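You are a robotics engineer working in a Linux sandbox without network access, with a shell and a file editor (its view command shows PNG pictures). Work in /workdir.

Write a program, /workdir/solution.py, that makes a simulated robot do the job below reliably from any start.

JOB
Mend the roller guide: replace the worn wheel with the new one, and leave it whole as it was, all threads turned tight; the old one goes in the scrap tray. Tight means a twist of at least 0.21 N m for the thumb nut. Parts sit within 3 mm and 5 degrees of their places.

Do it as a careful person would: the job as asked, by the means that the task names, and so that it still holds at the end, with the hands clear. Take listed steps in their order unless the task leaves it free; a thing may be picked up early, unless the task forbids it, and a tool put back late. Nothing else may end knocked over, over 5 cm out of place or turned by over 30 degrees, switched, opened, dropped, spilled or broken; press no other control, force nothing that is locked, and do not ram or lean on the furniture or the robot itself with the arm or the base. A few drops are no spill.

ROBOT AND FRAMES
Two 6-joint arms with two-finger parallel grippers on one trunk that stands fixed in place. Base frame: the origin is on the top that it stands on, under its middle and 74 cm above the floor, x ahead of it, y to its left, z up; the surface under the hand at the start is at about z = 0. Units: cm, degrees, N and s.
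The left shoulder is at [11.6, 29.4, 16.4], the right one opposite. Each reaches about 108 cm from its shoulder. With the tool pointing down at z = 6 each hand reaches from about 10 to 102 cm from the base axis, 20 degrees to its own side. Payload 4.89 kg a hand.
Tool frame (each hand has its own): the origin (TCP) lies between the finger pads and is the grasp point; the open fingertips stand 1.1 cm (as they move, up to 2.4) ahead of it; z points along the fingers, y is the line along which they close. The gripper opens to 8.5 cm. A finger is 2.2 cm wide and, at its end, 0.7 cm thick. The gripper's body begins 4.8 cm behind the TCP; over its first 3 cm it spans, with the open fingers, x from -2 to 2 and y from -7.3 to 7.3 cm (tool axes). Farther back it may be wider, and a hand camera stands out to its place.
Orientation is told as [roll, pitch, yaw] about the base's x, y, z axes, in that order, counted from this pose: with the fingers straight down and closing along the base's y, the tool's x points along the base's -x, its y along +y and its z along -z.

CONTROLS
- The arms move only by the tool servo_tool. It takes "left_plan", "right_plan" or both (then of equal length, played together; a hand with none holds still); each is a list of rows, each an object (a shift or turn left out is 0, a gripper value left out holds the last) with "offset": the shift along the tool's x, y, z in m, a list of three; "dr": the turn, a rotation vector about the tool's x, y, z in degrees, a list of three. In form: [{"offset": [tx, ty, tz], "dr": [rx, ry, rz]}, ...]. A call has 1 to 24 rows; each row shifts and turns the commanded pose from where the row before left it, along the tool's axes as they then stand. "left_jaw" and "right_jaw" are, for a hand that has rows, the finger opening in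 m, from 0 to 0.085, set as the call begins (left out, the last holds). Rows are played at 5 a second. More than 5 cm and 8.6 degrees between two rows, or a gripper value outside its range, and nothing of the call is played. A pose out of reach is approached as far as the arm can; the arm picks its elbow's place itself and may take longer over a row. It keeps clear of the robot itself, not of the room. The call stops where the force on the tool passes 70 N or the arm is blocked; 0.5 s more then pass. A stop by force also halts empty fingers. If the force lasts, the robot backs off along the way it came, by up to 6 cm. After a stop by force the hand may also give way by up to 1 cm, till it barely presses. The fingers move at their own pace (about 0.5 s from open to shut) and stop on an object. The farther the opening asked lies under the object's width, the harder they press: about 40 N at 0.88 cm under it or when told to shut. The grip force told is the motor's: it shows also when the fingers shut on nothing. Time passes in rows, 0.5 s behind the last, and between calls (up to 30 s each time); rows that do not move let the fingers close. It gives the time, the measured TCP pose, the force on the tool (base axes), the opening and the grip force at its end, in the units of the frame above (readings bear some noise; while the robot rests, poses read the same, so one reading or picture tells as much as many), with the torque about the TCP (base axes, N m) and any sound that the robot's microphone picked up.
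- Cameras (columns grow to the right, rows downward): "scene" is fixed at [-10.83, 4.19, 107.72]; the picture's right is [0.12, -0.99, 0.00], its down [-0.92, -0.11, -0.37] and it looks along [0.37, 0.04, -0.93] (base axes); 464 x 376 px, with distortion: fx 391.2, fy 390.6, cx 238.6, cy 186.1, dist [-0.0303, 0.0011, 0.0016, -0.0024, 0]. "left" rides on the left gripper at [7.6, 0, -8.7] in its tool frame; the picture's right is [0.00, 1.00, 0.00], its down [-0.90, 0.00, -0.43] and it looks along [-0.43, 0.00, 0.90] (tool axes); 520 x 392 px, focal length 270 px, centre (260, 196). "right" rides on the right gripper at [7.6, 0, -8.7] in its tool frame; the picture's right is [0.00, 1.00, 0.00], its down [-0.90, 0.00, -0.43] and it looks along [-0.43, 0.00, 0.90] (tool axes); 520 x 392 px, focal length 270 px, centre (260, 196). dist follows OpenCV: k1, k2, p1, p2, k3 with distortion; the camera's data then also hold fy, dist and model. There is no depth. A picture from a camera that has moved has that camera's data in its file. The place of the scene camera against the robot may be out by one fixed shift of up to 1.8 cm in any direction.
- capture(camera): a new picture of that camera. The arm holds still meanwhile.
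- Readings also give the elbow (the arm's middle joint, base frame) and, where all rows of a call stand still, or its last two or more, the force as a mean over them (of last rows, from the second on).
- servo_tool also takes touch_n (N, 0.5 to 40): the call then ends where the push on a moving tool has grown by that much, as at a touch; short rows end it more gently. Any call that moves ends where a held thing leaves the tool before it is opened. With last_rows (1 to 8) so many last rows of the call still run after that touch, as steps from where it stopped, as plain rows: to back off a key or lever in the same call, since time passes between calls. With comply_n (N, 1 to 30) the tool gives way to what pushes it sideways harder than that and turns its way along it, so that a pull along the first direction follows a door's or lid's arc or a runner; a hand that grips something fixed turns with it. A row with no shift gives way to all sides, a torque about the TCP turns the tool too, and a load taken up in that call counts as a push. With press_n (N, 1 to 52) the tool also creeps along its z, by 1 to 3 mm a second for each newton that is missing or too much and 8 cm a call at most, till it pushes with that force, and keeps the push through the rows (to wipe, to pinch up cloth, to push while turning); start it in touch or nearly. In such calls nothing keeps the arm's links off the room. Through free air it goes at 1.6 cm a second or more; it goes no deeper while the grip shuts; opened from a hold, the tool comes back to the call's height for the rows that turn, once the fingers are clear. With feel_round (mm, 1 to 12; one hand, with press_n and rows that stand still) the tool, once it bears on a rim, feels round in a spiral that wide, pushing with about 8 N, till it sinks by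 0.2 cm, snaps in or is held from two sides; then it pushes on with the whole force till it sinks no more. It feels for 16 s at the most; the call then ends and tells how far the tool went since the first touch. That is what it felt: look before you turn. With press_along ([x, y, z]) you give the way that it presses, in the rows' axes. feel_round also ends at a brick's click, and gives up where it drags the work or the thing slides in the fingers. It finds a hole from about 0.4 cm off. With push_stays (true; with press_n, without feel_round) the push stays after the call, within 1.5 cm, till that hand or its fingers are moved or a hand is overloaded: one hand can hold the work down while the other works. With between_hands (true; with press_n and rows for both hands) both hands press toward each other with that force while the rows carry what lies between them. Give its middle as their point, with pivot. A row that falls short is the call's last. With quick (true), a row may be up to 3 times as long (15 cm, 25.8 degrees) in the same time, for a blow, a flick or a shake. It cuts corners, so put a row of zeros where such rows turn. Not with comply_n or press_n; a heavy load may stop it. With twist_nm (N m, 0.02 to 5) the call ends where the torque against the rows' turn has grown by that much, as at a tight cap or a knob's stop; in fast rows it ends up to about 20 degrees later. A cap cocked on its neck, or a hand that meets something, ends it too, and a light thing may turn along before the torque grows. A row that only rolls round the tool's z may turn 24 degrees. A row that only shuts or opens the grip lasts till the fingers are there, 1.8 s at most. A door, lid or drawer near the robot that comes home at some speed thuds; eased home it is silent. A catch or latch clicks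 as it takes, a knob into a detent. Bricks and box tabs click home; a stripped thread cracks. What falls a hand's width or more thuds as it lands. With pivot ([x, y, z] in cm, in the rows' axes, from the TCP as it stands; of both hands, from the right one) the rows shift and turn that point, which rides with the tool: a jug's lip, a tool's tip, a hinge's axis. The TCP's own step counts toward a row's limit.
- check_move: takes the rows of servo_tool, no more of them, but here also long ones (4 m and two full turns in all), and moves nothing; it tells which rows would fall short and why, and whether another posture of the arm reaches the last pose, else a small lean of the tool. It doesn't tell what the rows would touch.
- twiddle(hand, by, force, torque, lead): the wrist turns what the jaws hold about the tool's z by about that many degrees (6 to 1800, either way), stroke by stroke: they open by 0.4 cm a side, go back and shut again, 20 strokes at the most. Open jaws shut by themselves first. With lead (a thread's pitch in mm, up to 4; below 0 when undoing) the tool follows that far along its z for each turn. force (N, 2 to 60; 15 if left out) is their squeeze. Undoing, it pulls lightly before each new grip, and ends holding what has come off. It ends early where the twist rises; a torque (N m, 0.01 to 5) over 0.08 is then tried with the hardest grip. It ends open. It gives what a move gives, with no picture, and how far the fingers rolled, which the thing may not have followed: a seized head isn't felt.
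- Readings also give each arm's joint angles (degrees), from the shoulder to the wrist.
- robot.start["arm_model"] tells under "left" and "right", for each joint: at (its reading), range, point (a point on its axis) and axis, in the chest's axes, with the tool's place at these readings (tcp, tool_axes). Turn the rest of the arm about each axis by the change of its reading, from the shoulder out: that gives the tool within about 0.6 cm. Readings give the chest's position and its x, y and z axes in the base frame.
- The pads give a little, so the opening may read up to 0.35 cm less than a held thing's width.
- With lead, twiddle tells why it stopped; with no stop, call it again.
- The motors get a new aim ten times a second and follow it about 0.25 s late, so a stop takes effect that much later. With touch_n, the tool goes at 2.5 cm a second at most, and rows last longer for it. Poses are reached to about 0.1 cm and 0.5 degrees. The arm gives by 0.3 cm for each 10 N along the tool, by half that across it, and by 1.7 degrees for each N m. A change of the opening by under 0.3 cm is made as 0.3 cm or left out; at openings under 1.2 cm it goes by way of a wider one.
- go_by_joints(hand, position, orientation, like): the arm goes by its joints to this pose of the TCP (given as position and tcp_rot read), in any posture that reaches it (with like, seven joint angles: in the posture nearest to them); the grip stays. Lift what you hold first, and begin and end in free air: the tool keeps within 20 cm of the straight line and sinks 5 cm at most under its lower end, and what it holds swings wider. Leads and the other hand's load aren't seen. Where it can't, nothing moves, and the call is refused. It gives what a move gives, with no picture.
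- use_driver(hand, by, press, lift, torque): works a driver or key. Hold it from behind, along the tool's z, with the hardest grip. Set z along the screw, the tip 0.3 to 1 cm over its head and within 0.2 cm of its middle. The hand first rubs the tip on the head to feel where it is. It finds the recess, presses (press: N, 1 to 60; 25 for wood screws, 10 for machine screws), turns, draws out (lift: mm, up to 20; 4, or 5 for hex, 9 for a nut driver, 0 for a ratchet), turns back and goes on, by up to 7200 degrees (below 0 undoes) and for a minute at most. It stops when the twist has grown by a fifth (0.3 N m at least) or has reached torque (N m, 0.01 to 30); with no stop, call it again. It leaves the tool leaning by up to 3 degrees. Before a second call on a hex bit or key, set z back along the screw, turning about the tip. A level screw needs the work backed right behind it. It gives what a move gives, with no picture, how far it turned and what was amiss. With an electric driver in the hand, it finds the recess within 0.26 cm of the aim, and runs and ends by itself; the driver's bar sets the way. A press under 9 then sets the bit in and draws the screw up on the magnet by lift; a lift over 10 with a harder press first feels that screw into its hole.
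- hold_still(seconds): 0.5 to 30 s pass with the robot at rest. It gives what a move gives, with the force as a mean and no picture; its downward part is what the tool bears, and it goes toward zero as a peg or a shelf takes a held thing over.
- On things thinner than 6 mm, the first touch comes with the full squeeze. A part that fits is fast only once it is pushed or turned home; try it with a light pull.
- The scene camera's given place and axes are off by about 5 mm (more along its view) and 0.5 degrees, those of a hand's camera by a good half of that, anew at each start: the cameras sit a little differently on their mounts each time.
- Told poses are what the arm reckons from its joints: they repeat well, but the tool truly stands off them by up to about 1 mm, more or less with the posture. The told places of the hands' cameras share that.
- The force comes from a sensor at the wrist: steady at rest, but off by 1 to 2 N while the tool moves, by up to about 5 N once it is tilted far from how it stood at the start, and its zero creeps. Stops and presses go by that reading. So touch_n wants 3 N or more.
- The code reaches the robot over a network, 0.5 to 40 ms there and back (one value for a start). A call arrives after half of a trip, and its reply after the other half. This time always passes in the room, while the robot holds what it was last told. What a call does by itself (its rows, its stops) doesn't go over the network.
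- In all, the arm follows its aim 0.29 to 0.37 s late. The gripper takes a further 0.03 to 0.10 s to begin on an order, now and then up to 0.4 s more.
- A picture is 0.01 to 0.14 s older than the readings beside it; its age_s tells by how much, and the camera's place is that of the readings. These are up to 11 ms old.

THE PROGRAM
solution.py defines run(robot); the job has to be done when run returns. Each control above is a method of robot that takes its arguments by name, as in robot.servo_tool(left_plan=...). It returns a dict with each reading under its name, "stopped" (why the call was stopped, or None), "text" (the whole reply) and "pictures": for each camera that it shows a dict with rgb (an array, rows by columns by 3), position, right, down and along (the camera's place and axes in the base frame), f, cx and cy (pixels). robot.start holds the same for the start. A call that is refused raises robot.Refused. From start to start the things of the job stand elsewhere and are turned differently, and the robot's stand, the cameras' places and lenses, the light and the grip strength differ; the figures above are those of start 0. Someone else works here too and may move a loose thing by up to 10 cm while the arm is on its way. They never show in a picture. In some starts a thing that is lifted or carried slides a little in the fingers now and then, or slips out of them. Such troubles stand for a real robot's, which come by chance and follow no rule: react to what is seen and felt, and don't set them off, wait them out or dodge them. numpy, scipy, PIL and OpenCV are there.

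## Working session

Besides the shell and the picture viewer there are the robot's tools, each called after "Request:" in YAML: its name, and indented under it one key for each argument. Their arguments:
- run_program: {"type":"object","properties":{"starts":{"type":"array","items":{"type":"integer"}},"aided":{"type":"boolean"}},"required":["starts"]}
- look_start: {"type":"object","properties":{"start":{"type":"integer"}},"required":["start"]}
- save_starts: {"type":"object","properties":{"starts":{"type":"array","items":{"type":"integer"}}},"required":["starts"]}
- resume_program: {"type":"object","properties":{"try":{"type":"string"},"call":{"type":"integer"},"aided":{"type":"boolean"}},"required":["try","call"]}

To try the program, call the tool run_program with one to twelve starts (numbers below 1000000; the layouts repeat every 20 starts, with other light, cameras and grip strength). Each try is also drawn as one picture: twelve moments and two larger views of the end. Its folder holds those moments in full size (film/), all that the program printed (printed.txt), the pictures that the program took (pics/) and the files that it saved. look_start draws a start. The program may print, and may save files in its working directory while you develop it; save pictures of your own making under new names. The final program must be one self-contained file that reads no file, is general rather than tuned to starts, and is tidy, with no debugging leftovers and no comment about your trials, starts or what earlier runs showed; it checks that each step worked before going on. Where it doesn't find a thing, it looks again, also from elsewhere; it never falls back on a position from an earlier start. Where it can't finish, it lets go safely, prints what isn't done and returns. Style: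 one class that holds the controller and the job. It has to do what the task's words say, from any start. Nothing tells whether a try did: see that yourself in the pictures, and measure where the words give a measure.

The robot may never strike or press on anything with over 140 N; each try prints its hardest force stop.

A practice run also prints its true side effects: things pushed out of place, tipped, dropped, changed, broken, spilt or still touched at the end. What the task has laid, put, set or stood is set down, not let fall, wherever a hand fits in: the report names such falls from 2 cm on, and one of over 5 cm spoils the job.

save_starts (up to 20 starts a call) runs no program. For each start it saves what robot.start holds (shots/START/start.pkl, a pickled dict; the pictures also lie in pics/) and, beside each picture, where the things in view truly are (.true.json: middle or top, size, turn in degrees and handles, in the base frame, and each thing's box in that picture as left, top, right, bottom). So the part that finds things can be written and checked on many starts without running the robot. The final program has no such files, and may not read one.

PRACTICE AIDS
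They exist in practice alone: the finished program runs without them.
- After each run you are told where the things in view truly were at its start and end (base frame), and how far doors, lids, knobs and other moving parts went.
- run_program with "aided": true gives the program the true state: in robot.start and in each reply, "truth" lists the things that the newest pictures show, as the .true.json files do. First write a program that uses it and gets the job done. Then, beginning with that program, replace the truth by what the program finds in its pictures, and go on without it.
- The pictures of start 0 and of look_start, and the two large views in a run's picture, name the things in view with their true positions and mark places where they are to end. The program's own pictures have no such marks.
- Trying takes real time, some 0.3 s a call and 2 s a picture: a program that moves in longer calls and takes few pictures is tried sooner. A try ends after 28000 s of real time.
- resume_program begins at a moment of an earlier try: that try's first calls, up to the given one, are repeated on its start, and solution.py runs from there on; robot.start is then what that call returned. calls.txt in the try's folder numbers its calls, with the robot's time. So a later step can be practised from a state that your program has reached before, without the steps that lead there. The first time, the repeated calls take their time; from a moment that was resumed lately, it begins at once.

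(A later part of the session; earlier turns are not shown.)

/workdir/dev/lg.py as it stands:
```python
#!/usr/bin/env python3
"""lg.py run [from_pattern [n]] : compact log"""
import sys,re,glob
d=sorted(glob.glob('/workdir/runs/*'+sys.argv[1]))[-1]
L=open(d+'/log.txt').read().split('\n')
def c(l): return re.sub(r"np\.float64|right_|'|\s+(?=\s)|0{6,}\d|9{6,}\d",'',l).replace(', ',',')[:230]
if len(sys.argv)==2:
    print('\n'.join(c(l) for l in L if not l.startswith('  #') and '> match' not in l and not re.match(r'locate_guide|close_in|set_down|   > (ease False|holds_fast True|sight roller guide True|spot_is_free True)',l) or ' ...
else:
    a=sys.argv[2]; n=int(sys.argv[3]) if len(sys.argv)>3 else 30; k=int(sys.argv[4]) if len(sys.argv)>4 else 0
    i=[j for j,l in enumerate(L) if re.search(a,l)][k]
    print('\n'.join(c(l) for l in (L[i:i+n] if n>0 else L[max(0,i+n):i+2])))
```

```bash
cd /workdir; dev/lg.py 010_start0 | grep -v "> twist" | cut -c1-200
```

```text
 > sight scrap tray True [ 19.77 -22.19 0. ] 87.56
 > sight new wheel False None None
 > sight new wheel True [12.66 28.28 0. ] 90.0
calibrate 
 > tread_shades [1.01 0.99 0.27 1. 1. 1.01]
 > choose_spot tie bar (array([37. ,-9.5,0. ]),(90.04894143339924))
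 > choose_spot upper wheel (array([13.,10.,0.]),(90.04894143339924))
 > choose_spot spacer (array([17.5,-9.5,0. ]),(90.04894143339924))
 > choose_spot thumb nut 1 (array([13. ,-3.5,0. ]),(135.04894143339925))
 > choose_spot thumb nut 2 (array([ 10.,-11.,0.]),(90.04894143339924))
set_aside thumb nut 1 
unscrew thumb nut 1 
 > holds_fast False
park 
 TRUE held thumb nut [-0.03 -0.04 2.03] tilt 0 yaw -16.0
PRINT Done: take off the thumb nut 1.
set_aside thumb nut 2 
unscrew thumb nut 2 
 > holds_fast False
park 
 TRUE held thumb nut [-0. -0.08 2.08] tilt 0 yaw -77.0
PRINT Done: take off the thumb nut 2.
set_aside tie bar 
slide_off tie bar 
park 
 TRUE held tie bar [0.04 0.01 2.01] tilt 0 yaw -90.0
PRINT Done: take off the tie bar.
set_aside upper wheel 
slide_off upper wheel 
park 
 TRUE held wheel [-0.03 -0.02 1.83] tilt 1 yaw -90.0
PRINT Done: take off the upper wheel.
set_aside spacer 
slide_off spacer 
park 
 TRUE held black spacer [0.09 0.02 1.96] tilt 0 yaw -90.0
PRINT Done: take off the spacer.
scrap worn wheel 
slide_off worn wheel 
put_in_tray 
 > grasp_yaw -30.127943166833575
 TRUE held worn wheel [-0.01 0.03 1.68] tilt 0 yaw -30.0
 > sight scrap tray True [ 19.21 -21.48 0. ] 86.86
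PRINT Done: put the worn wheel in the tray.
fit new wheel 
pick_up new wheel right 
 > grasp_yaw 119.
 > sight new wheel True [12.8 27.75 0. ] 90.0
 TRUE held wheel [-0.06 -0.02 1.75] tilt 0 yaw 24.0
 > see_in_hand (array([-0.01,0.06,2.88]),array([-0. ,0.47,-0. ])) grasp [-0.02 -0. 2.85]
slide_on 
present 90.07036608193295 
 TRUE held wheel [ 0.03 -0. 1.74] tilt 0 yaw -7.0
 > see_in_hand (array([-0.01,0.05,2.87]),array([-0. ,-0.32,-0. ])) grasp [-0.02 -0. 2.85]
 > sits_right True
PRINT Done: fit the new wheel.
fit spacer 
pick_up spacer right 
 > grasp_yaw 89.9
 > sight spacer True [17.47 -9.57 0. ] 89.9
 TRUE held black spacer [ 0.04 -0.03 2.07] tilt 0 yaw -90.0
 > see_in_hand (array([-0.22,0.03,3.31]),array([-0. ,0.23,0. ])) grasp [ 0.02 -0. 2.97]
slide_on 
present 90.07027205837686 
 TRUE held black spacer [ 0.02 -0.03 2.05] tilt 1 yaw -90.0
 > see_in_hand (array([-0.32,0.04,3.49]),array([ 0. ,-0.22,0. ])) grasp [ 0.02 -0. 2.97]
 # 299 504.8 r 3 {press_n: 6,feel_round: 4} [26.39,10.12,7.09] [-0.2,0.8,90.0] F [-0.41,2.13,2.44] T [-0.06,-0.07,0.01] w 2.18 23.7 STOP [the right tool went since the first touch: [-0.03,0.14,0.0],st
 > sits_right True
PRINT Done: fit the spacer.
fit upper wheel 
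pick_up upper wheel right 
 > grasp_yaw 90.1
 > sight upper wheel True [12.98 10.06 0. ] 90.1
PRINT With the upper wheel: the fingers did not get it.
back_off 
fit upper wheel 
 > sight upper wheel True [19.28 15.04 0. ] 90.1
pick_up upper wheel right 
 > grasp_yaw 0.1274
 > sight upper wheel True [19.27 14.99 0. ] 90.1
 TRUE held wheel [-0.16 -0.06 1.74] tilt 0 yaw -85.0
 > see_in_hand (array([-0.06,0. ,2.87]),array([-0. ,-0.36,0. ])) grasp [-0.03 0. 2.84]
slide_on 
present 89.9284750440772 
 TRUE held wheel [-0.03 0.02 1.75] tilt 0 yaw 4.0
 > see_in_hand (array([-0.07,0.05,2.89]),array([ 0. ,-0.31,-0. ])) grasp [-0.03 0. 2.84]
 > sits_right True
PRINT Done: fit the upper wheel.
fit tie bar 
pick_up tie bar right 
 > grasp_yaw 89.
 > sight tie bar True [37.04 -9.38 0. ] 90.06
 TRUE held tie bar [ 0.02 -0.05 2. ] tilt 0 yaw -90.0
 > see_in_hand (array([0.01,0.06,2.64]),array([ 0. ,-0.69,-0. ])) grasp [-0. 0. 2.6]
slide_on 
present 90.08982250776302 
 TRUE held tie bar [0.01 0.02 2. ] tilt 0 yaw -90.0
 > see_in_hand (array([-0.04,0.06,2.7 ]),array([ 0. ,-0.79,-0. ])) grasp [-0. 0. 2.6]
 > sits_right True
PRINT Done: fit the tie bar.
fit thumb nut 2 
pick_up thumb nut 2 right 
 > grasp_yaw 89.8
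 > sight thumb nut 2 True [ 9.9 -10.93 0. ] 89.8
 TRUE held thumb nut [-0.03 -0.04 1.88] tilt 1 yaw -77.0
 > see_in_hand (array([-0.07,0.03,3.23]),array([-0. ,-0.51,-0. ])) grasp [-0. 0. 3.08]
screw_on 
present 226.32701510081097 
 TRUE held thumb nut [-0.02 0.06 1.89] tilt 1 yaw 60.0
 > see_in_hand (array([-0.15,-0. ,3.24]),array([ 0. ,-0.09,0. ])) grasp [-0. 0. 3.08]
start_thread thumb nut 2 
 > ease True
 # 431 708.3 r 24 {twist_nm: 0.15} [26.5,23.26,12.3] [0.0,-0.3,28.1] F [0.9,1.0,0.1] T [-0.03,0.01,-0.2] w 3.07 23.1 STOP [stopped in row 16 (right hand): the torque grew by the amount asked; the comm
tighten thumb nut 2 
 > sits_right True
PRINT Done: fit the thumb nut 2.
fit thumb nut 1 
pick_up thumb nut 1 right 
 > grasp_yaw 135.1
 > sight thumb nut 1 True [12.96 -3.45 0. ] 135.1
 TRUE held thumb nut [0.03 0.04 1.95] tilt 2 yaw -16.0
 > see_in_hand (array([-0.06,0.05,3.23]),array([0. ,0.1,0. ])) grasp [-0.03 0. 3.15]
screw_on 
present 209.521596234277 
 TRUE held thumb nut [-0. 0.05 1.94] tilt 2 yaw 59.0
 > see_in_hand (array([-0.12,-0. ,3.24]),array([-0. ,0.25,0. ])) grasp [-0.03 0. 3.15]
start_thread thumb nut 1 
 > ease True
 # 554 881.2 r 24 {twist_nm: 0.15} [26.34,-3.2,12.24] [-0.2,-0.1,10.5] F [-0.3,-0.8,0.1] T [0.24,-0.02,-0.18] w 3.07 22.8 STOP [stopped in row 16 (right hand): the torque grew by the amount asked; the
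tighten thumb nut 1 
 > sits_right True
PRINT Done: fit the thumb nut 1.
final_check 
 > sits_right True
 > sits_right True
 > sits_right True
 > tread_shades [0.95 0.98 1.04 1.02 1. 1. ]
PRINT The guide is mended.
withdraw 
back_off 
```

View /workdir/runs/010_start0/film.png

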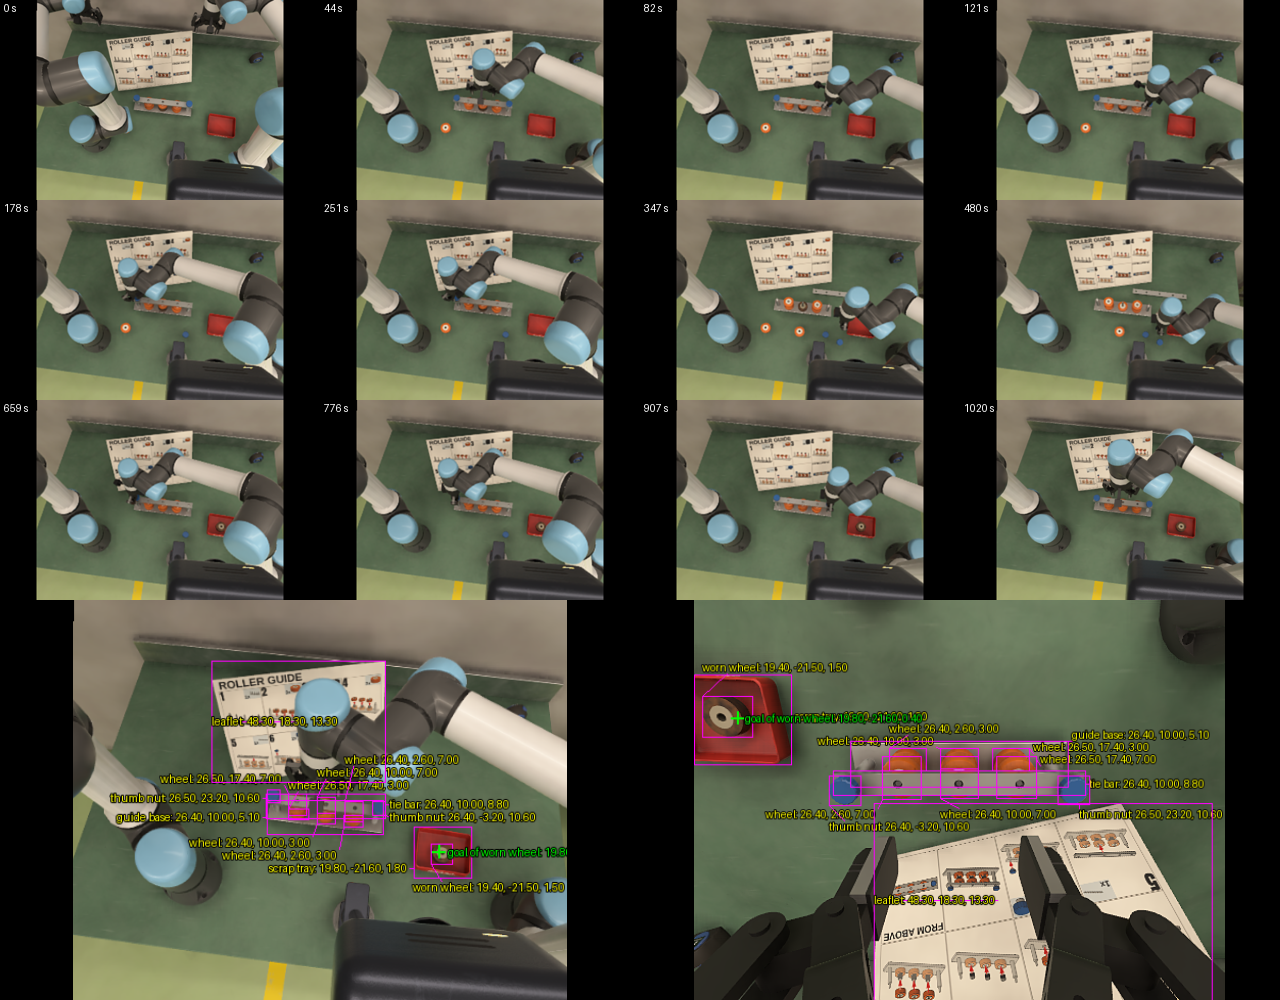

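```bash
cd /workdir; ls -la --time-style=full-iso runs/010_start*/log.txt runs/010_start*/solution.py runs/009_start7/log.txt| cut -c30-; for s in 7 1 0; do echo start $s; dev/lg.py 010_start$s | awk '/^fit thumb/{p=1} p' | grep -E "^fit|tighten|twist|STOP|holds" | cut -c1-120 | awk '/> twist/{printf "%s ", substr($3,1,5); next} {print "\n"$0}' | grep -v '^$' | cut -c1-420; done
```

```text
02 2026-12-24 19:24:43.796320923 +0000 runs/009_start7/log.txt
85 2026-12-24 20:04:30.804624400 +0000 runs/010_start0/log.txt
41 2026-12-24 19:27:23.208936281 +0000 runs/010_start0/solution.py
27 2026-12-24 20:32:29.289260095 +0000 runs/010_start1/log.txt
41 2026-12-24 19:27:24.209254816 +0000 runs/010_start1/solution.py
26 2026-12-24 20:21:30.496464612 +0000 runs/010_start7/log.txt
41 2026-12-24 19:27:24.122672794 +0000 runs/010_start7/solution.py
start 7
fit thumb nut 2 
 # 421 698.6 r 24 {twist_nm: 0.15} [31.45,18.14,12.47] [0.0,0.0,23.0] F [1.4,0.8,0.7] T [-0.15,0.08,-0.22] w 3.12 33.8 S
tighten thumb nut 2 
0.19 0.29 0.121 0.34 0.15 0.38 0.171 0.41 0.185 0.48 0.196 0.46 0.22 0.18 0.27 0.145 0.37 0.188 0.42 0.194 0.48 0.243 0.39 0.23 0.43 0.233 0.51 0.268 0.54 0.228 0.51 0.268 0.52 0.203 0.45 0.251 0.41 0.136 0.33 0.188 0.29 0.046 0.28 0.19 0.46 0.19 0.63 0.206 0.64 0.193 0.52 0.178 0.42 0.176 0.4 0.143 0.43 0.078 0.45 0.12 0.36 0.034 0.36 0.106 0.5 0.101 0.6 0.25 0.56 0.193 0.6 0.203 0.54 0.184 0.51 0.106 0.37 0.081 
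 # 658 944.4 r 24 {twist_nm: 0.15} [31.42,18.18,12.4] [0.0,-0.1,-141.7] F [0.0,0.7,0.0] T [-0.05,0.05,-0.73] w 3.08 33.0
tighten thumb nut 2 
0.45 0.253 0.41 0.223 0.46 0.236 0.39 0.201 0.21 0.36 0.19 0.29 0.21 0.6 0.304 0.56 0.331 
fit thumb nut 1 
 # 771 1116.7 r 24 {twist_nm: 0.15} [31.12,-8.31,12.25] [-0.1,0.3,4.8] F [-2.1,-3.8,3.0] T [0.31,0.03,-0.22] w 3.08 33.4
tighten thumb nut 1 
0.25 0.23 0.33 0.183 0.27 0.113 0.4 0.181 0.48 0.171 0.47 0.153 0.58 0.251 0.43 0.186 0.47 0.158 0.44 0.186 0.28 0.066 0.36 0.13 0.37 0.166 0.31 0.111 0.29 0.08 0.34 0.053 0.3 0.178 0.09 0.52 0.18 0.46 0.156 0.44 0.141 0.38 0.103 0.12 0.23 0.33 0.061 0.36 0.078 0.05 0.57 0.216 0.49 0.181 0.41 0.133 0.36 0.145 0.22 0.13 0.28 -0.00 0.12 0.3 0.09 0.34 0.141 0.53 0.216 0.31 0.156 
 # 973 1331.4 r 24 {twist_nm: 0.15} [31.13,-8.31,12.28] [0.1,-0.3,-162.2] F [0.1,0.7,0.2] T [-0.03,0.01,-0.53] w 3.12 34
tighten thumb nut 1 
0.43 0.193 0.43 0.203 0.43 0.218 0.57 0.273 0.46 0.27 0.45 0.298 0.42 0.148 0.43 0.203 0.36 0.128 0.29 0.026 0.36 0.085 0.17 0.61 0.238 0.47 0.183 0.47 0.15 0.39 0.103 -0.09 0.36 0.081 0.37 -0.02 0.3 0.041 0.38 0.086 0.45 0.171 0.62 0.326 
start 1
fit thumb nut 2 
 # 426 703.0 r 24 {twist_nm: 0.15} [26.57,18.18,12.24] [-0.1,-0.2,18.5] F [1.6,2.1,-0.8] T [-0.45,0.02,-0.19] w 3.12 32.
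tighten thumb nut 2 
0.23 0.3 0.138 0.28 0.101 0.31 0.126 0.32 0.12 0.4 0.163 0.42 0.233 0.46 0.225 0.44 0.274 0.62 0.308 0.47 0.296 0.54 0.256 0.58 0.255 0.53 0.283 0.52 0.3 0.48 0.2 0.43 0.156 0.3 0.096 0.01 0.34 0.13 0.55 0.316 0.51 0.281 0.54 0.208 0.12 0.53 0.145 0.45 0.125 0.3 0.04 0.43 0.021 0.03 0.44 0.143 0.56 0.176 0.47 0.268 0.52 0.134 0.55 0.161 0.28 0.045 0.36 0.066 0.04 0.26 0.26 0.47 0.096 
 # 638 923.8 r 24 {twist_nm: 0.15} [26.52,18.15,12.22] [0.0,0.0,-137.1] F [0.1,1.5,-0.4] T [-0.12,0.02,-0.64] w 3.08 32.
tighten thumb nut 2 
0.41 0.236 0.36 0.171 0.37 0.05 0.38 0.178 0.49 0.196 0.48 0.281 0.53 0.306 0.44 0.243 0.51 0.26 0.38 0.168 0.39 0.22 0.4 0.233 0.33 0.131 0.37 0.096 0.32 0.133 0.48 0.233 0.52 0.22 0.59 0.19 0.43 0.131 0.35 0.111 0.28 0.04 0.42 0.038 0.32 -0.02 0.44 0.121 0.36 0.178 0.55 0.375 
fit thumb nut 1 
 # 855 1197.7 r 24 {twist_nm: 0.15} [26.26,-8.26,12.61] [0.2,0.3,2.3] F [-0.6,-1.3,0.5] T [0.13,0.14,-0.18] w 3.12 33.2 
tighten thumb nut 1 
0.25 0.25 0.28 0.12 0.26 0.4 0.186 0.42 0.156 0.38 0.173 0.48 0.246 0.56 0.248 0.56 0.253 0.39 0.275 0.35 0.293 0.55 0.241 0.38 0.246 0.23 0.48 0.186 0.26 0.29 0.176 0.32 -0.06 0.32 0.156 0.33 0.208 0.19 0.66 0.223 0.63 0.258 0.34 0.096 0.35 0.165 0.28 0.11 0.19 0.14 0.4 0.058 0.34 0.216 0.37 0.274 0.69 0.276 0.42 0.20 0.52 0.183 0.23 0.15 0.47 0.041 0.08 0.15 
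 # 1042 1394.0 r 24 {twist_nm: 0.15} [26.24,-8.3,12.61] [-0.3,-0.2,-157.8] F [-0.8,1.2,-0.6] T [-0.11,-0.07,-0.6] w 3.08
tighten thumb nut 1 
0.42 0.248 0.46 0.24 0.46 0.203 0.39 0.133 0.48 0.14 0.51 0.186 0.62 0.245 0.64 0.265 0.43 0.243 0.49 0.131 0.13 0.38 0.106 0.43 0.008 0.39 0.125 0.31 0.233 0.4 0.215 0.41 0.274 0.6 0.111 0.34 0.098 0.3 0.14 0.41 0.041 0.3 0.078 0.16 0.37 0.046 -0.02 0.36 0.13 0.52 0.263 0.53 0.125 0.33 0.18 0.44 0.238 0.3 0.036 0.36 -0.04 0.34 0.056 0.19 0.39 0.073 0.59 0.191 0.46 0.264 0.45 0.25 0.34 -0.07 0.27 -0.07 
 # 1269 1632.1 r 24 {twist_nm: 0.15} [26.21,-8.26,12.59] [-0.1,-0.1,-168.3] F [-1.0,0.7,-0.7] T [-0.09,-0.06,-0.5] w 3.0
tighten thumb nut 1 
0.76 0.35 
start 0
fit thumb nut 2 
 # 431 708.3 r 24 {twist_nm: 0.15} [26.5,23.26,12.3] [0.0,-0.3,28.1] F [0.9,1.0,0.1] T [-0.03,0.01,-0.2] w 3.07 23.1 STO
tighten thumb nut 2 
0.24 0.31 0.125 0.29 0.138 0.4 0.166 0.41 0.201 0.39 0.211 0.52 0.236 0.55 0.286 0.57 0.264 0.51 0.29 0.69 0.376 
fit thumb nut 1 
 # 554 881.2 r 24 {twist_nm: 0.15} [26.34,-3.2,12.24] [-0.2,-0.1,10.5] F [-0.3,-0.8,0.1] T [0.24,-0.02,-0.18] w 3.07 22.
tighten thumb nut 1 
0.21 0.21 0.28 0.098 0.35 0.16 0.38 0.105 0.32 0.16 0.45 0.183 0.48 0.216 0.49 0.221 0.45 0.251 0.54 0.258 0.46 0.231 0.34 0.316 0.34 0.138 0.43 0.171 0.46 0.111 0.48 0.098 0.38 0.248 -0.04 0.49 0.081 0.29 -0.08 0.24 0.58 0.33 
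```

```bash
cd /workdir; dev/lg.py 010_start7 'twist_nm: 0.15.*STOP|twist_nm.: 0.15.*STOP' 62 | grep -v "> twist" | sed -E 's/^ # //' | cut -c1-125; grep -m2 -A1 "torque grew" runs/010_start7/log.txt | cut -c150-; grep -m3 hold_still runs/010_start7/calls.txt
```

```text
421 698.6 r 24 {twist_nm: 0.15} [31.45,18.14,12.47] [0.0,0.0,23.0] F [1.4,0.8,0.7] T [-0.15,0.08,-0.22] w 3.12 33.8 STOP [sto
tighten thumb nut 2 
422 699.6 r 1 {jaw: 0.043} [31.45,18.14,12.47] [0.0,0.0,24.0] F [-0.35,1.22,0.49] T [-0.2,-0.06,-0.01] w 4.36 0.1 
423 701.3 r 5 [31.45,18.14,12.46] [0.2,0.0,116.1] F [0.2,0.8,1.2] T [-0.13,0.02,0.0] w 4.36 0.0 
424 702.4 r 1 {jaw: (0.021)} [31.43,18.13,12.47] [0.2,0.0,116.1] F [-1.25,0.18,1.53] T [-0.07,0.05,-0.06] w 3.12 31.3 
425 703.5 r 2 [31.43,18.13,12.47] [0.2,0.0,114.3] F [0.7,1.3,1.1] T [0.05,0.16,0.19] w 3.12 31.4 
426 704.6 r 2 [31.43,18.13,12.47] [0.2,0.0,111.6] F [-1.3,-1.3,2.5] T [-0.16,0.01,0.29] w 3.12 31.3 
427 705.6 r 0 {seconds: 0.5} [31.43,18.13,12.47] [0.2,0.0,111.3] F [-0.01,0.22,1.54] T [-0.18,0.11,0.12] w 3.12 31.8 
428 706.6 r 0 {seconds: 0.5} [31.43,18.13,12.47] [0.2,0.0,111.3] F [0.09,0.21,1.5] T [0.09,-0.09,0.07] w 3.12 32.0 
429 707.6 r 0 {seconds: 0.5} [31.43,18.13,12.46] [0.2,0.0,111.2] F [0.13,-0.11,1.4] T [-0.24,0.16,0.09] w 3.12 31.7 
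430 708.6 r 0 {seconds: 0.5} [31.43,18.13,12.46] [0.2,0.0,111.2] F [-0.16,-0.06,1.14] T [0.23,-0.25,0.08] w 3.12 31.4 
431 709.6 r 0 {seconds: 0.5} [31.43,18.13,12.46] [0.2,0.0,111.2] F [-0.44,-0.04,1.23] T [-0.28,0.07,0.08] w 3.12 31.3 
432 710.6 r 2 [31.43,18.13,12.46] [0.2,-0.1,109.3] F [0.9,1.5,0.5] T [0.04,-0.11,0.34] w 3.12 31.7 
433 711.6 r 0 {seconds: 0.5} [31.43,18.13,12.46] [0.2,0.0,109.0] F [-0.36,0.25,1.1] T [-0.16,-0.03,0.19] w 3.12 30.7 
434 712.7 r 0 {seconds: 0.5} [31.43,18.13,12.46] [0.2,0.0,108.9] F [-0.5,0.37,1.17] T [0.13,-0.23,0.09] w 3.12 31.3 
435 713.7 r 0 {seconds: 0.5} [31.43,18.13,12.46] [0.2,-0.1,108.9] F [-0.59,0.46,1.34] T [-0.08,-0.13,0.14] w 3.12 31.7 
436 714.7 r 0 {seconds: 0.5} [31.43,18.13,12.46] [0.2,0.0,108.9] F [-0.67,0.63,1.28] T [-0.29,0.07,0.08] w 3.12 31.4 
437 715.7 r 0 {seconds: 0.5} [31.43,18.13,12.45] [0.2,0.0,108.8] F [-0.28,0.46,1.15] T [0.2,-0.2,0.06] w 3.12 31.1 
438 716.7 r 2 [31.43,18.13,12.45] [0.2,-0.1,107.0] F [-1.1,-1.1,2.2] T [-0.11,-0.03,0.38] w 3.12 32.0 
439 717.7 r 0 {seconds: 0.5} [31.43,18.13,12.45] [0.2,-0.1,106.7] F [0.06,0.67,1.04] T [0.08,-0.18,0.22] w 3.12 31.7 
440 718.7 r 0 {seconds: 0.5} [31.43,18.13,12.45] [0.2,-0.1,106.6] F [0.05,0.59,1.21] T [-0.21,0.06,0.15] w 3.12 31.8 
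441 719.8 r 0 {seconds: 0.5} [31.43,18.13,12.45] [0.2,-0.1,106.5] F [-0.11,0.59,1.31] T [-0.26,0.16,0.12] w 3.12 31.3 
442 720.8 r 0 {seconds: 0.5} [31.43,18.13,12.45] [0.2,-0.1,106.5] F [-0.17,0.61,1.39] T [-0.18,0.0,0.09] w 3.12 31.1 
443 721.8 r 0 {seconds: 0.5} [31.43,18.13,12.45] [0.2,-0.1,106.5] F [-0.11,0.61,1.19] T [0.09,-0.23,0.07] w 3.12 31.6 
444 722.8 r 2 [31.43,18.13,12.44] [0.2,-0.1,104.6] F [-0.2,-0.4,0.4] T [0.12,-0.15,0.41] w 3.12 31.5 
445 723.8 r 0 {seconds: 0.5} [31.43,18.13,12.44] [0.2,-0.1,104.2] F [-0.3,-0.24,1.16] T [-0.04,0.01,0.25] w 3.12 31.5 
446 724.8 r 0 {seconds: 0.5} [31.43,18.13,12.44] [0.2,-0.1,104.0] F [-0.31,-0.18,1.22] T [-0.16,0.08,0.14] w 3.12 31.6 
447 725.8 r 0 {seconds: 0.5} [31.43,18.13,12.44] [0.2,-0.1,103.9] F [-0.38,-0.15,1.26] T [-0.16,0.1,0.11] w 3.12 31.3 
448 726.8 r 0 {seconds: 0.5} [31.43,18.13,12.44] [0.2,-0.1,103.9] F [-0.39,-0.1,1.14] T [0.11,-0.06,0.1] w 3.12 31.5 
449 727.8 r 0 {seconds: 0.5} [31.43,18.13,12.44] [0.2,-0.1,103.9] F [-0.31,-0.02,1.07] T [-0.12,0.03,0.1] w 3.12 31.6 
450 728.9 r 2 [31.43,18.13,12.44] [0.2,-0.1,102.2] F [-0.5,-0.6,1.1] T [-0.11,0.01,0.48] w 3.12 31.3 
451 729.9 r 0 {seconds: 0.5} [31.43,18.13,12.43] [0.2,-0.1,101.8] F [-0.24,0.14,0.65] T [0.16,-0.3,0.28] w 3.12 31.5 
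452 730.9 r 0 {seconds: 0.5} [31.43,18.13,12.43] [0.1,-0.1,101.7] F [-0.34,0.18,0.74] T [0.2,-0.26,0.13] w 3.12 31.2 
453 731.9 r 0 {seconds: 0.5} [31.43,18.13,12.43] [0.2,-0.1,101.6] F [-0.33,0.21,0.73] T [0.2,-0.31,0.11] w 3.12 31.5 
454 732.9 r 0 {seconds: 0.5} [31.43,18.13,12.43] [0.2,-0.1,101.6] F [-0.43,0.36,0.66] T [0.08,-0.28,0.08] w 3.12 31.1 
455 733.9 r 0 {seconds: 0.5} [31.43,18.13,12.43] [0.2,-0.1,101.5] F [-0.49,0.41,0.64] T [0.03,-0.17,0.1] w 3.12 30.8 
456 735.0 r 2 [31.42,18.14,12.42] [0.1,-0.1,99.7] F [0.1,1.6,0.7] T [-0.11,-0.1,0.46] w 3.12 31.6 
457 736.0 r 0 {seconds: 0.5} [31.43,18.14,12.42] [0.1,-0.1,99.3] F [-0.43,0.69,0.62] T [-0.2,-0.08,0.3] w 3.12 31.2 
458 737.0 r 0 {seconds: 0.5} [31.43,18.14,12.42] [0.1,-0.1,99.1] F [-0.43,0.65,0.56] T [-0.1,-0.04,0.2] w 3.12 31.5 
459 738.0 r 0 {seconds: 0.5} [31.43,18.14,12.42] [0.1,-0.1,99.1] F [-0.27,0.65,0.48] T [-0.1,-0.06,0.14] w 3.12 30.7 
460 739.0 r 0 {seconds: 0.5} [31.43,18.14,12.4] [0.1,-0.1,99.0] F [-0.33,0.59,0.44] T [-0.17,-0.02,0.13] w 3.12 31.6 
461 740.0 r 0 {seconds: 0.5} [31.42,18.14,12.4] [0.1,-0.2,99.0] F [-0.31,0.69,0.41] T [-0.29,0.18,0.09] w 3.12 31.7 
462 742.0 r 2 [31.42,18.14,12.4] [0.1,-0.1,96.7] F [1.4,0.5,-1.4] T [-0.03,0.41,0.18] w 3.12 31.1 
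463 743.1 r 2 [31.42,18.15,12.39] [0.1,-0.1,94.4] F [0.3,1.9,-2.0] T [-0.17,0.05,0.27] w 3.12 31.2 
464 744.1 r 0 {seconds: 0.5} [31.43,18.15,12.39] [0.1,-0.2,94.2] F [-0.31,1.34,-1.91] T [-0.18,-0.08,0.21] w 3.12 30.9 
465 745.1 r 0 {seconds: 0.5} [31.43,18.15,12.39] [0.2,-0.2,94.1] F [-0.26,1.31,-1.98] T [0.04,-0.37,0.13] w 3.12 30.8 
466 746.1 r 0 {seconds: 0.5} [31.42,18.15,12.4] [0.2,-0.2,94.1] F [-0.12,1.42,-2.14] T [0.02,0.31,0.03] w 3.12 30.9 
ow 16 (right hand): the torque grew by the amount asked; the commanded pose is now the measured one']


 row 2 (right hand): the torque grew by the amount asked; the commanded pose is now the measured one']

427 705.6 s hold_still
428 706.6 s hold_still
429 707.6 s hold_still
```

```bash
cd /workdir; for s in 7 1; do echo start $s; dev/lg.py 010_start$s | grep -E "TRUE|see_in|feel|ease|With|^fit|choose" | cut -c1-150 | sed -E 's/array//g; s/TRUE held//'; done; grep -h "feel_round" runs/010_start*/log.txt | cut -c150-
```

```text
start 7
 > choose_spot tie bar (([17.5,5.5,0. ]),(90.06852257886817))
 > choose_spot upper wheel (([32.5,29.5,0. ]),(135.06852257886817))
 > choose_spot spacer (([ 20.5,-15.5,0. ]),(90.06852257886817))
 > choose_spot thumb nut 1 (([ 11.5,-14. ,0. ]),(90.06852257886817))
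 > choose_spot thumb nut 2 (([10.,13.,0.]),(0.06852257886816915))
  thumb nut [-0.13 -0.03 2.01] tilt 1 yaw -50.0
 > ease True
  thumb nut [0.04 0.06 2.05] tilt 0 yaw -160.0
  tie bar [-0.07 -0.03 1.9 ] tilt 1 yaw -90.0
  wheel [-0.07 -0.08 1.85] tilt 0 yaw -45.0
  black spacer [-0.1 -0.02 1.94] tilt 1 yaw -90.0
  worn wheel [-0.09 0.01 1.69] tilt 1 yaw -170.0
fit new wheel 
  wheel [-0.04 0.07 1.81] tilt 0 yaw 74.0
 > see_in_hand (([ 0.02,-0.04,2.94]),([ 0. ,-0.29,0. ])) grasp [0.03 0. 2.91]
  wheel [-0.11 -0.01 1.77] tilt 0 yaw -151.0
 > see_in_hand (([0.01,0.07,2.96]),([ 0. ,-0.06,-0. ])) grasp [0.03 0. 2.91]
fit spacer 
  black spacer [-0.04 -0.08 1.99] tilt 0 yaw -90.0
 > see_in_hand (([-0.19,0.03,3.26]),([0. ,0.39,0. ])) grasp [ 0.04 -0. 2.89]
  black spacer [-0.01 -0.05 1.95] tilt 0 yaw -90.0
 > see_in_hand (([-0.3 ,0.06,3.4 ]),([-0. ,-0.3,0. ])) grasp [ 0.04 -0. 2.89]
fit upper wheel 
  wheel [-0.13 -0.04 1.74] tilt 0 yaw -45.0
 > see_in_hand (([-0.02,0.07,2.87]),([ 0. ,-0.04,0. ])) grasp [-0.06 0. 2.84]
  wheel [-0.12 0.03 1.8 ] tilt 0 yaw -90.0
 > see_in_hand (([-0.05,0.07,2.89]),([ 0. ,-0.58,-0. ])) grasp [-0.06 0. 2.84]
fit tie bar 
  tie bar [-0.02 0. 2. ] tilt 0 yaw -90.0
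 > see_in_hand (([-0.01,0.08,2.64]),([-0. ,-0.51,-0. ])) grasp [ 0.01 -0. 2.6 ]
  tie bar [-0. -0.02 1.98] tilt 1 yaw -90.0
 > see_in_hand (([-0.05,0.07,2.65]),([ 0. ,-0.51,-0. ])) grasp [ 0.01 -0. 2.6 ]
fit thumb nut 2 
  thumb nut [-0.06 0.02 1.92] tilt 1 yaw -160.0
 > see_in_hand (([-0.02,-0.01,3.19]),([-0. ,-0.28,-0. ])) grasp [0.03 0. 3.12]
  thumb nut [ 0.02 -0.06 1.88] tilt 1 yaw 59.0
 > see_in_hand (([-0.14,-0.02,3.23]),([0. ,0.67,0. ])) grasp [0.03 0. 3.12]
 > ease True
fit thumb nut 1 
  thumb nut [-0.15 0.01 1.93] tilt 2 yaw -51.0
 > see_in_hand (([-0.14,0.05,3.21]),([-0. ,0.06,0. ])) grasp [-0.03 -0. 3.13]
  thumb nut [-0.08 0.01 1.87] tilt 2 yaw 59.0
 > see_in_hand (([-0.13,0.02,3.11]),([ 0. ,1.29,-0. ])) grasp [-0.03 -0. 3.13]
start 1
 > choose_spot tie bar (([13.,10.,0.]),(89.89304725462152))
 > choose_spot upper wheel (([37.,28.,0.]),(89.89304725462152))
 > choose_spot spacer (([ 13.,-11.,0.]),(89.89304725462152))
 > choose_spot thumb nut 1 (([ 35.5,-15.5,0. ]),(-0.10695274537847865))
 > choose_spot thumb nut 2 (([ 35.5,-27.5,0. ]),(89.89304725462152))
  thumb nut [-0.02 0.04 2.08] tilt 1 yaw -145.0
  thumb nut [0.03 0.01 2.06] tilt 0 yaw -74.0
  tie bar [0.01 0.02 1.97] tilt 0 yaw -90.0
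  wheel [-0.04 0.01 1.82] tilt 0 yaw -90.0
  black spacer [0.07 0.05 1.97] tilt 0 yaw -91.0
  worn wheel [0.04 0.06 1.82] tilt 0 yaw -30.0
fit new wheel 
  wheel [ 0.04 -0.04 1.83] tilt 0 yaw 40.0
 > see_in_hand (([-0.08,-0.06,3.04]),([0. ,1.51,0. ])) grasp [0.01 0. 2.93]
  wheel [-0.01 0.02 1.83] tilt 0 yaw -93.0
 > see_in_hand (([0.05,0.07,2.92]),([-0. ,0.54,0. ])) grasp [0.01 0. 2.93]
fit spacer 
  black spacer [ 0.1 -0. 2.09] tilt 0 yaw -91.0
 > see_in_hand (([-0.15,0.05,3.19]),([ 0. ,0.23,-0. ])) grasp [0.06 0. 2.99]
  black spacer [0.09 0.05 2.11] tilt 0 yaw -90.0
 > see_in_hand (([-0.19,0.05,3.27]),([-0. ,0.33,0. ])) grasp [0.06 0. 2.99]
fit upper wheel 
  wheel [-0.06 0.04 1.85] tilt 0 yaw -90.0
 > see_in_hand (([-0.07,0.05,2.94]),([ 0. ,-0.04,0. ])) grasp [-0.05 -0. 2.95]
  wheel [-0.05 -0.04 1.78] tilt 0 yaw -90.0
 > see_in_hand (([-0.05,0.07,2.93]),([0. ,0.24,0. ])) grasp [-0.05 -0. 2.95]
fit tie bar 
  tie bar [0.05 0.05 1.96] tilt 0 yaw -90.0
 > see_in_hand (([-0.01,0.1 ,2.56]),([-0. ,-0.52,-0. ])) grasp [0. 0. 2.56]
  tie bar [ 0.04 -0.01 1.98] tilt 0 yaw -90.0
 > see_in_hand (([0.03,0.06,2.56]),([ 0. ,-0.63,0. ])) grasp [0. 0. 2.56]
fit thumb nut 2 
  thumb nut [-0.08 -0.07 1.94] tilt 2 yaw -75.0
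 > see_in_hand (([-0.11,0.05,3.16]),([-0. ,-0.29,0. ])) grasp [0.02 0. 3.14]
  thumb nut [-0.03 -0.07 1.92] tilt 2 yaw 60.0
 > see_in_hand (([-0.1 ,-0.04,3.18]),([-0. ,0.5,0. ])) grasp [0.02 0. 3.14]
 > ease True
fit thumb nut 1 
  thumb nut [-0.11 0.01 2. ] tilt 1 yaw -145.0
 > see_in_hand (([-0.06,-0.02,3.26]),([-0. ,0.31,-0. ])) grasp [ 0.03 -0. 3.2 ]
  thumb nut [-0.08 -0.02 1.98] tilt 1 yaw 59.0
 > see_in_hand (([-0. ,-0.02,2.89]),([-0. ,0.42,-0. ])) grasp [ 0.03 -0. 3.2 ]
P ['the right tool went since the first touch: [-0.03, 0.14, 0.0]', 'stopped in row 3 (right hand): it sank and bears again, or is held from two sides; the commanded pose is now the measured one']
```

```bash
cd /workdir; dev/lg.py 010_start0 '^present' 16 1| cut -c1-150; dev/lg.py 010_start0 '^start_thread' 36 0| cut -c1-150
```

```text
present 90.07027205837686 
 # 292 485.8 r 3 [17.49,-9.54,17.96] [0.1,-0.1,90.0] F [0.7,0.2,-1.0] T [-0.05,0.11,0.0] w 2.18 23.7 
 # 293 487.4 r 5 [26.36,10.04,17.91] [0.1,0.5,90.1] F [0.4,-0.6,-0.6] T [0.08,0.03,0.0] w 2.18 23.8 
 # 294 488.3 r 1 [26.37,10.03,17.95] [0.0,0.4,90.0] F [0.25,-0.64,-0.16] T [0.08,0.03,0.01] w 2.18 24.5 
 # 295 capture
 TRUE held black spacer [ 0.02 -0.03 2.05] tilt 1 yaw -90.0
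 > match spacer [26.33 10.33 14.46] [ 0. 0.18 90. ] 0.85
 > see_in_hand (array([-0.32,0.04,3.49]),array([ 0. ,-0.22,0. ])) grasp [ 0.02 -0. 2.97]
 # 296 490.0 r 5 [26.38,9.93,12.87] [0.0,0.4,90.0] F [-0.63,-0.31,0.08] T [0.08,-0.07,0.01] w 2.18 23.5 
 # 297 493.7 r 24 {touch_n: 6} [26.41,9.96,9.65] [0.0,0.4,90.0] F [0.5,0.7,-1.3] T [0.02,0.06,0.01] w 2.18 24.0 STOP 
 # 298 494.7 r 2 [26.41,9.96,9.67] [0.0,0.4,90.0] F [0.4,0.21,-1.21] T [0.06,0.06,0.01] w 2.18 23.6 
 > ease False
 # 299 504.8 r 3 {press_n: 6,feel_round: 4} [26.39,10.12,7.09] [-0.2,0.8,90.0] F [-0.41,2.13,2.44] T [-0.06,-0.07,0.01] w 2.18 23.7 STOP [the right to
 # 300 505.9 r 2 [26.39,10.12,7.09] [-0.2,0.8,90.0] F [-0.39,-0.22,-0.74] T [-0.05,-0.07,0.01] w 2.18 24.2 
 > ease False
 # 301 507.3 r 3 {touch_n: 6} [26.39,10.12,7.09] [-0.2,0.8,90.0] F [-0.5,0.0,-0.8] T [-0.03,-0.09,0.01] w 2.18 24.1 STOP 
start_thread thumb nut 2 
 # 398 630.9 r 9 {touch_n: 4} [26.47,23.23,13.25] [-0.2,0.3,-133.5] F [2.7,-0.3,0.4] T [0.06,-0.04,0.01] w 3.07 23.2 STOP 
 # 399 632.0 r 2 [26.47,23.23,13.25] [-0.1,0.3,-133.5] F [2.98,-0.68,-0.2] T [0.28,0.02,0.03] w 3.07 23.2 
 # 400 632.9 r 1 [26.47,23.24,13.25] [-0.1,0.2,-133.6] F [2.9,-0.3,-0.6] T [0.26,-0.01,0.03] w 3.07 23.8 
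 > ease True
 # 401 638.3 r 24 {press_n: 4} [26.41,23.21,13.19] [-0.1,0.2,37.9] F [-0.8,-1.1,5.3] T [0.03,-0.12,0.06] w 3.07 23.4 
 # 402 642.6 r 18 {press_n: 4} [26.45,23.26,13.14] [-0.1,0.1,-103.8] F [3.5,-0.3,2.0] T [0.02,0.03,0.03] w 3.07 23.1 
 # 403 643.6 r 2 [26.45,23.26,13.14] [-0.1,0.1,-103.9] F [3.15,-0.54,2.11] T [0.06,0.01,0.03] w 3.07 22.4 
 # 404 645.1 r 4 [26.44,23.26,13.14] [-0.1,0.1,-103.9] F [2.52,0.35,-2.9] T [0.12,0.01,0.0] w 3.07 22.9 
 > holds_fast True
 # 405 646.6 r 1 {jaw: 0.046} [26.44,23.26,13.14] [-0.1,0.1,-103.8] F [-0.19,-0.65,-0.52] T [0.1,-0.08,0.01] w 4.62 0.0 
 # 406 647.8 r 3 [26.34,23.13,13.0] [0.1,-0.4,-103.8] F [-0.77,-0.68,0.3] T [0.07,-0.1,0.0] w 4.62 0.1 
 # 407 649.1 r 3 [26.36,23.24,12.92] [-0.1,0.1,-103.8] F [-0.78,-0.62,0.24] T [0.09,-0.1,0.0] w 4.62 0.1 
 # 408 649.9 r 1 {jaw: 0.043} [26.35,23.24,12.92] [-0.1,0.1,-103.8] F [-0.74,-0.78,0.24] T [0.11,-0.12,0.01] w 4.37 0.0 
 # 409 653.6 r 15 [26.33,23.24,12.93] [0.2,-0.1,-133.7] F [0.0,-0.6,0.0] T [0.08,-0.01,0.02] w 4.37 0.1 
 # 410 654.9 r 1 {jaw: (0.024)} [26.39,23.18,12.97] [0.1,0.3,-133.7] F [1.26,-1.06,-0.03] T [0.1,-0.11,0.02] w 3.11 24.8 
 # 411 658.4 r 14 {twist_nm: 0.15} [26.42,23.18,12.86] [0.1,0.1,-103.9] F [2.9,-0.5,2.1] T [0.01,-0.03,0.04] w 3.11 24.6 
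 # 412 659.5 r 1 {jaw: 0.043} [26.34,23.15,12.78] [0.1,0.1,-103.9] F [0.08,-0.33,0.09] T [0.02,-0.08,0.02] w 4.29 0.1 
 # 413 663.1 r 15 [26.32,23.17,12.82] [0.0,0.0,-133.5] F [-1.0,0.0,0.5] T [-0.03,-0.13,0.0] w 4.29 0.1 
 # 414 664.2 r 1 {jaw: (0.024)} [26.38,23.16,12.83] [0.2,0.0,-133.5] F [0.72,-1.24,0.65] T [-0.02,-0.15,-0.01] w 3.11 22.9 
 # 415 667.7 r 14 {twist_nm: 0.15} [26.43,23.11,12.72] [0.2,0.0,-103.7] F [1.6,-3.7,3.2] T [-0.05,-0.09,0.04] w 3.07 23.1 
 # 416 669.1 r 1 {jaw: 0.043} [26.43,23.11,12.71] [0.2,0.0,-103.9] F [-0.72,-0.94,0.64] T [0.09,-0.08,0.02] w 4.37 0.0 
 # 417 672.8 r 15 [26.31,23.23,12.59] [0.2,-0.1,-133.5] F [-0.7,-1.1,0.1] T [0.14,-0.09,0.0] w 4.37 0.0 
 # 418 674.1 r 1 {jaw: (0.024)} [26.38,23.19,12.7] [0.3,-0.1,-133.5] F [0.38,-2.07,-0.06] T [-0.04,-0.15,0.0] w 3.07 23.5 
 # 419 677.9 r 14 {twist_nm: 0.15} [26.42,23.15,12.56] [0.1,0.0,-103.7] F [2.4,-2.2,2.5] T [-0.22,0.03,0.05] w 3.07 23.0 
 # 420 679.4 r 1 {jaw: 0.043} [26.42,23.15,12.55] [0.1,-0.1,-103.9] F [0.48,0.5,-0.54] T [-0.08,0.03,0.01] w 4.37 0.1 
 # 421 683.1 r 15 [26.35,23.26,12.47] [0.1,0.0,-133.4] F [-0.2,-0.6,-0.3] T [0.06,-0.03,0.01] w 4.37 0.0 
 # 422 684.1 r 1 {jaw: (0.024)} [26.4,23.21,12.5] [0.2,0.1,-133.4] F [1.68,-0.64,0.05] T [0.02,-0.04,0.01] w 3.11 24.6 
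 # 423 687.6 r 14 {twist_nm: 0.15} [26.41,23.17,12.39] [0.1,0.0,-103.2] F [2.8,-0.1,0.0] T [0.06,-0.03,0.03] w 3.11 24.4 
 # 424 688.6 r 1 {jaw: 0.043} [26.29,23.18,12.37] [0.1,0.0,-103.5] F [0.26,-0.45,-0.63] T [0.07,-0.03,0.01] w 4.29 0.0 
 # 425 692.3 r 15 [26.35,23.21,12.34] [0.0,0.0,-133.8] F [-0.9,-0.2,0.4] T [0.02,-0.13,0.0] w 4.29 0.0 
 # 426 693.4 r 1 {jaw: (0.024)} [26.38,23.19,12.37] [0.1,0.0,-133.8] F [0.59,-1.3,0.49] T [0.0,-0.15,0.02] w 3.07 23.0 
 # 427 698.8 r 24 {twist_nm: 0.15} [26.39,23.15,12.25] [0.3,0.1,-104.1] F [3.7,1.9,-0.5] T [-0.09,0.13,0.03] w 3.07 23.2 
 # 428 699.9 r 1 {jaw: 0.043} [26.31,23.14,12.35] [0.3,0.1,-104.2] F [1.38,0.28,-0.95] T [0.01,0.12,0.0] w 4.37 0.1 
 # 429 703.5 r 15 [26.32,23.16,12.36] [-0.2,0.0,-133.5] F [-0.8,-0.5,-0.4] T [0.07,-0.12,0.02] w 4.37 0.2 
 # 430 704.6 r 1 {jaw: (0.024)} [26.36,23.13,12.38] [-0.1,0.0,-133.5] F [0.8,-1.74,0.08] T [-0.01,0.0,0.01] w 3.07 23.5 
```

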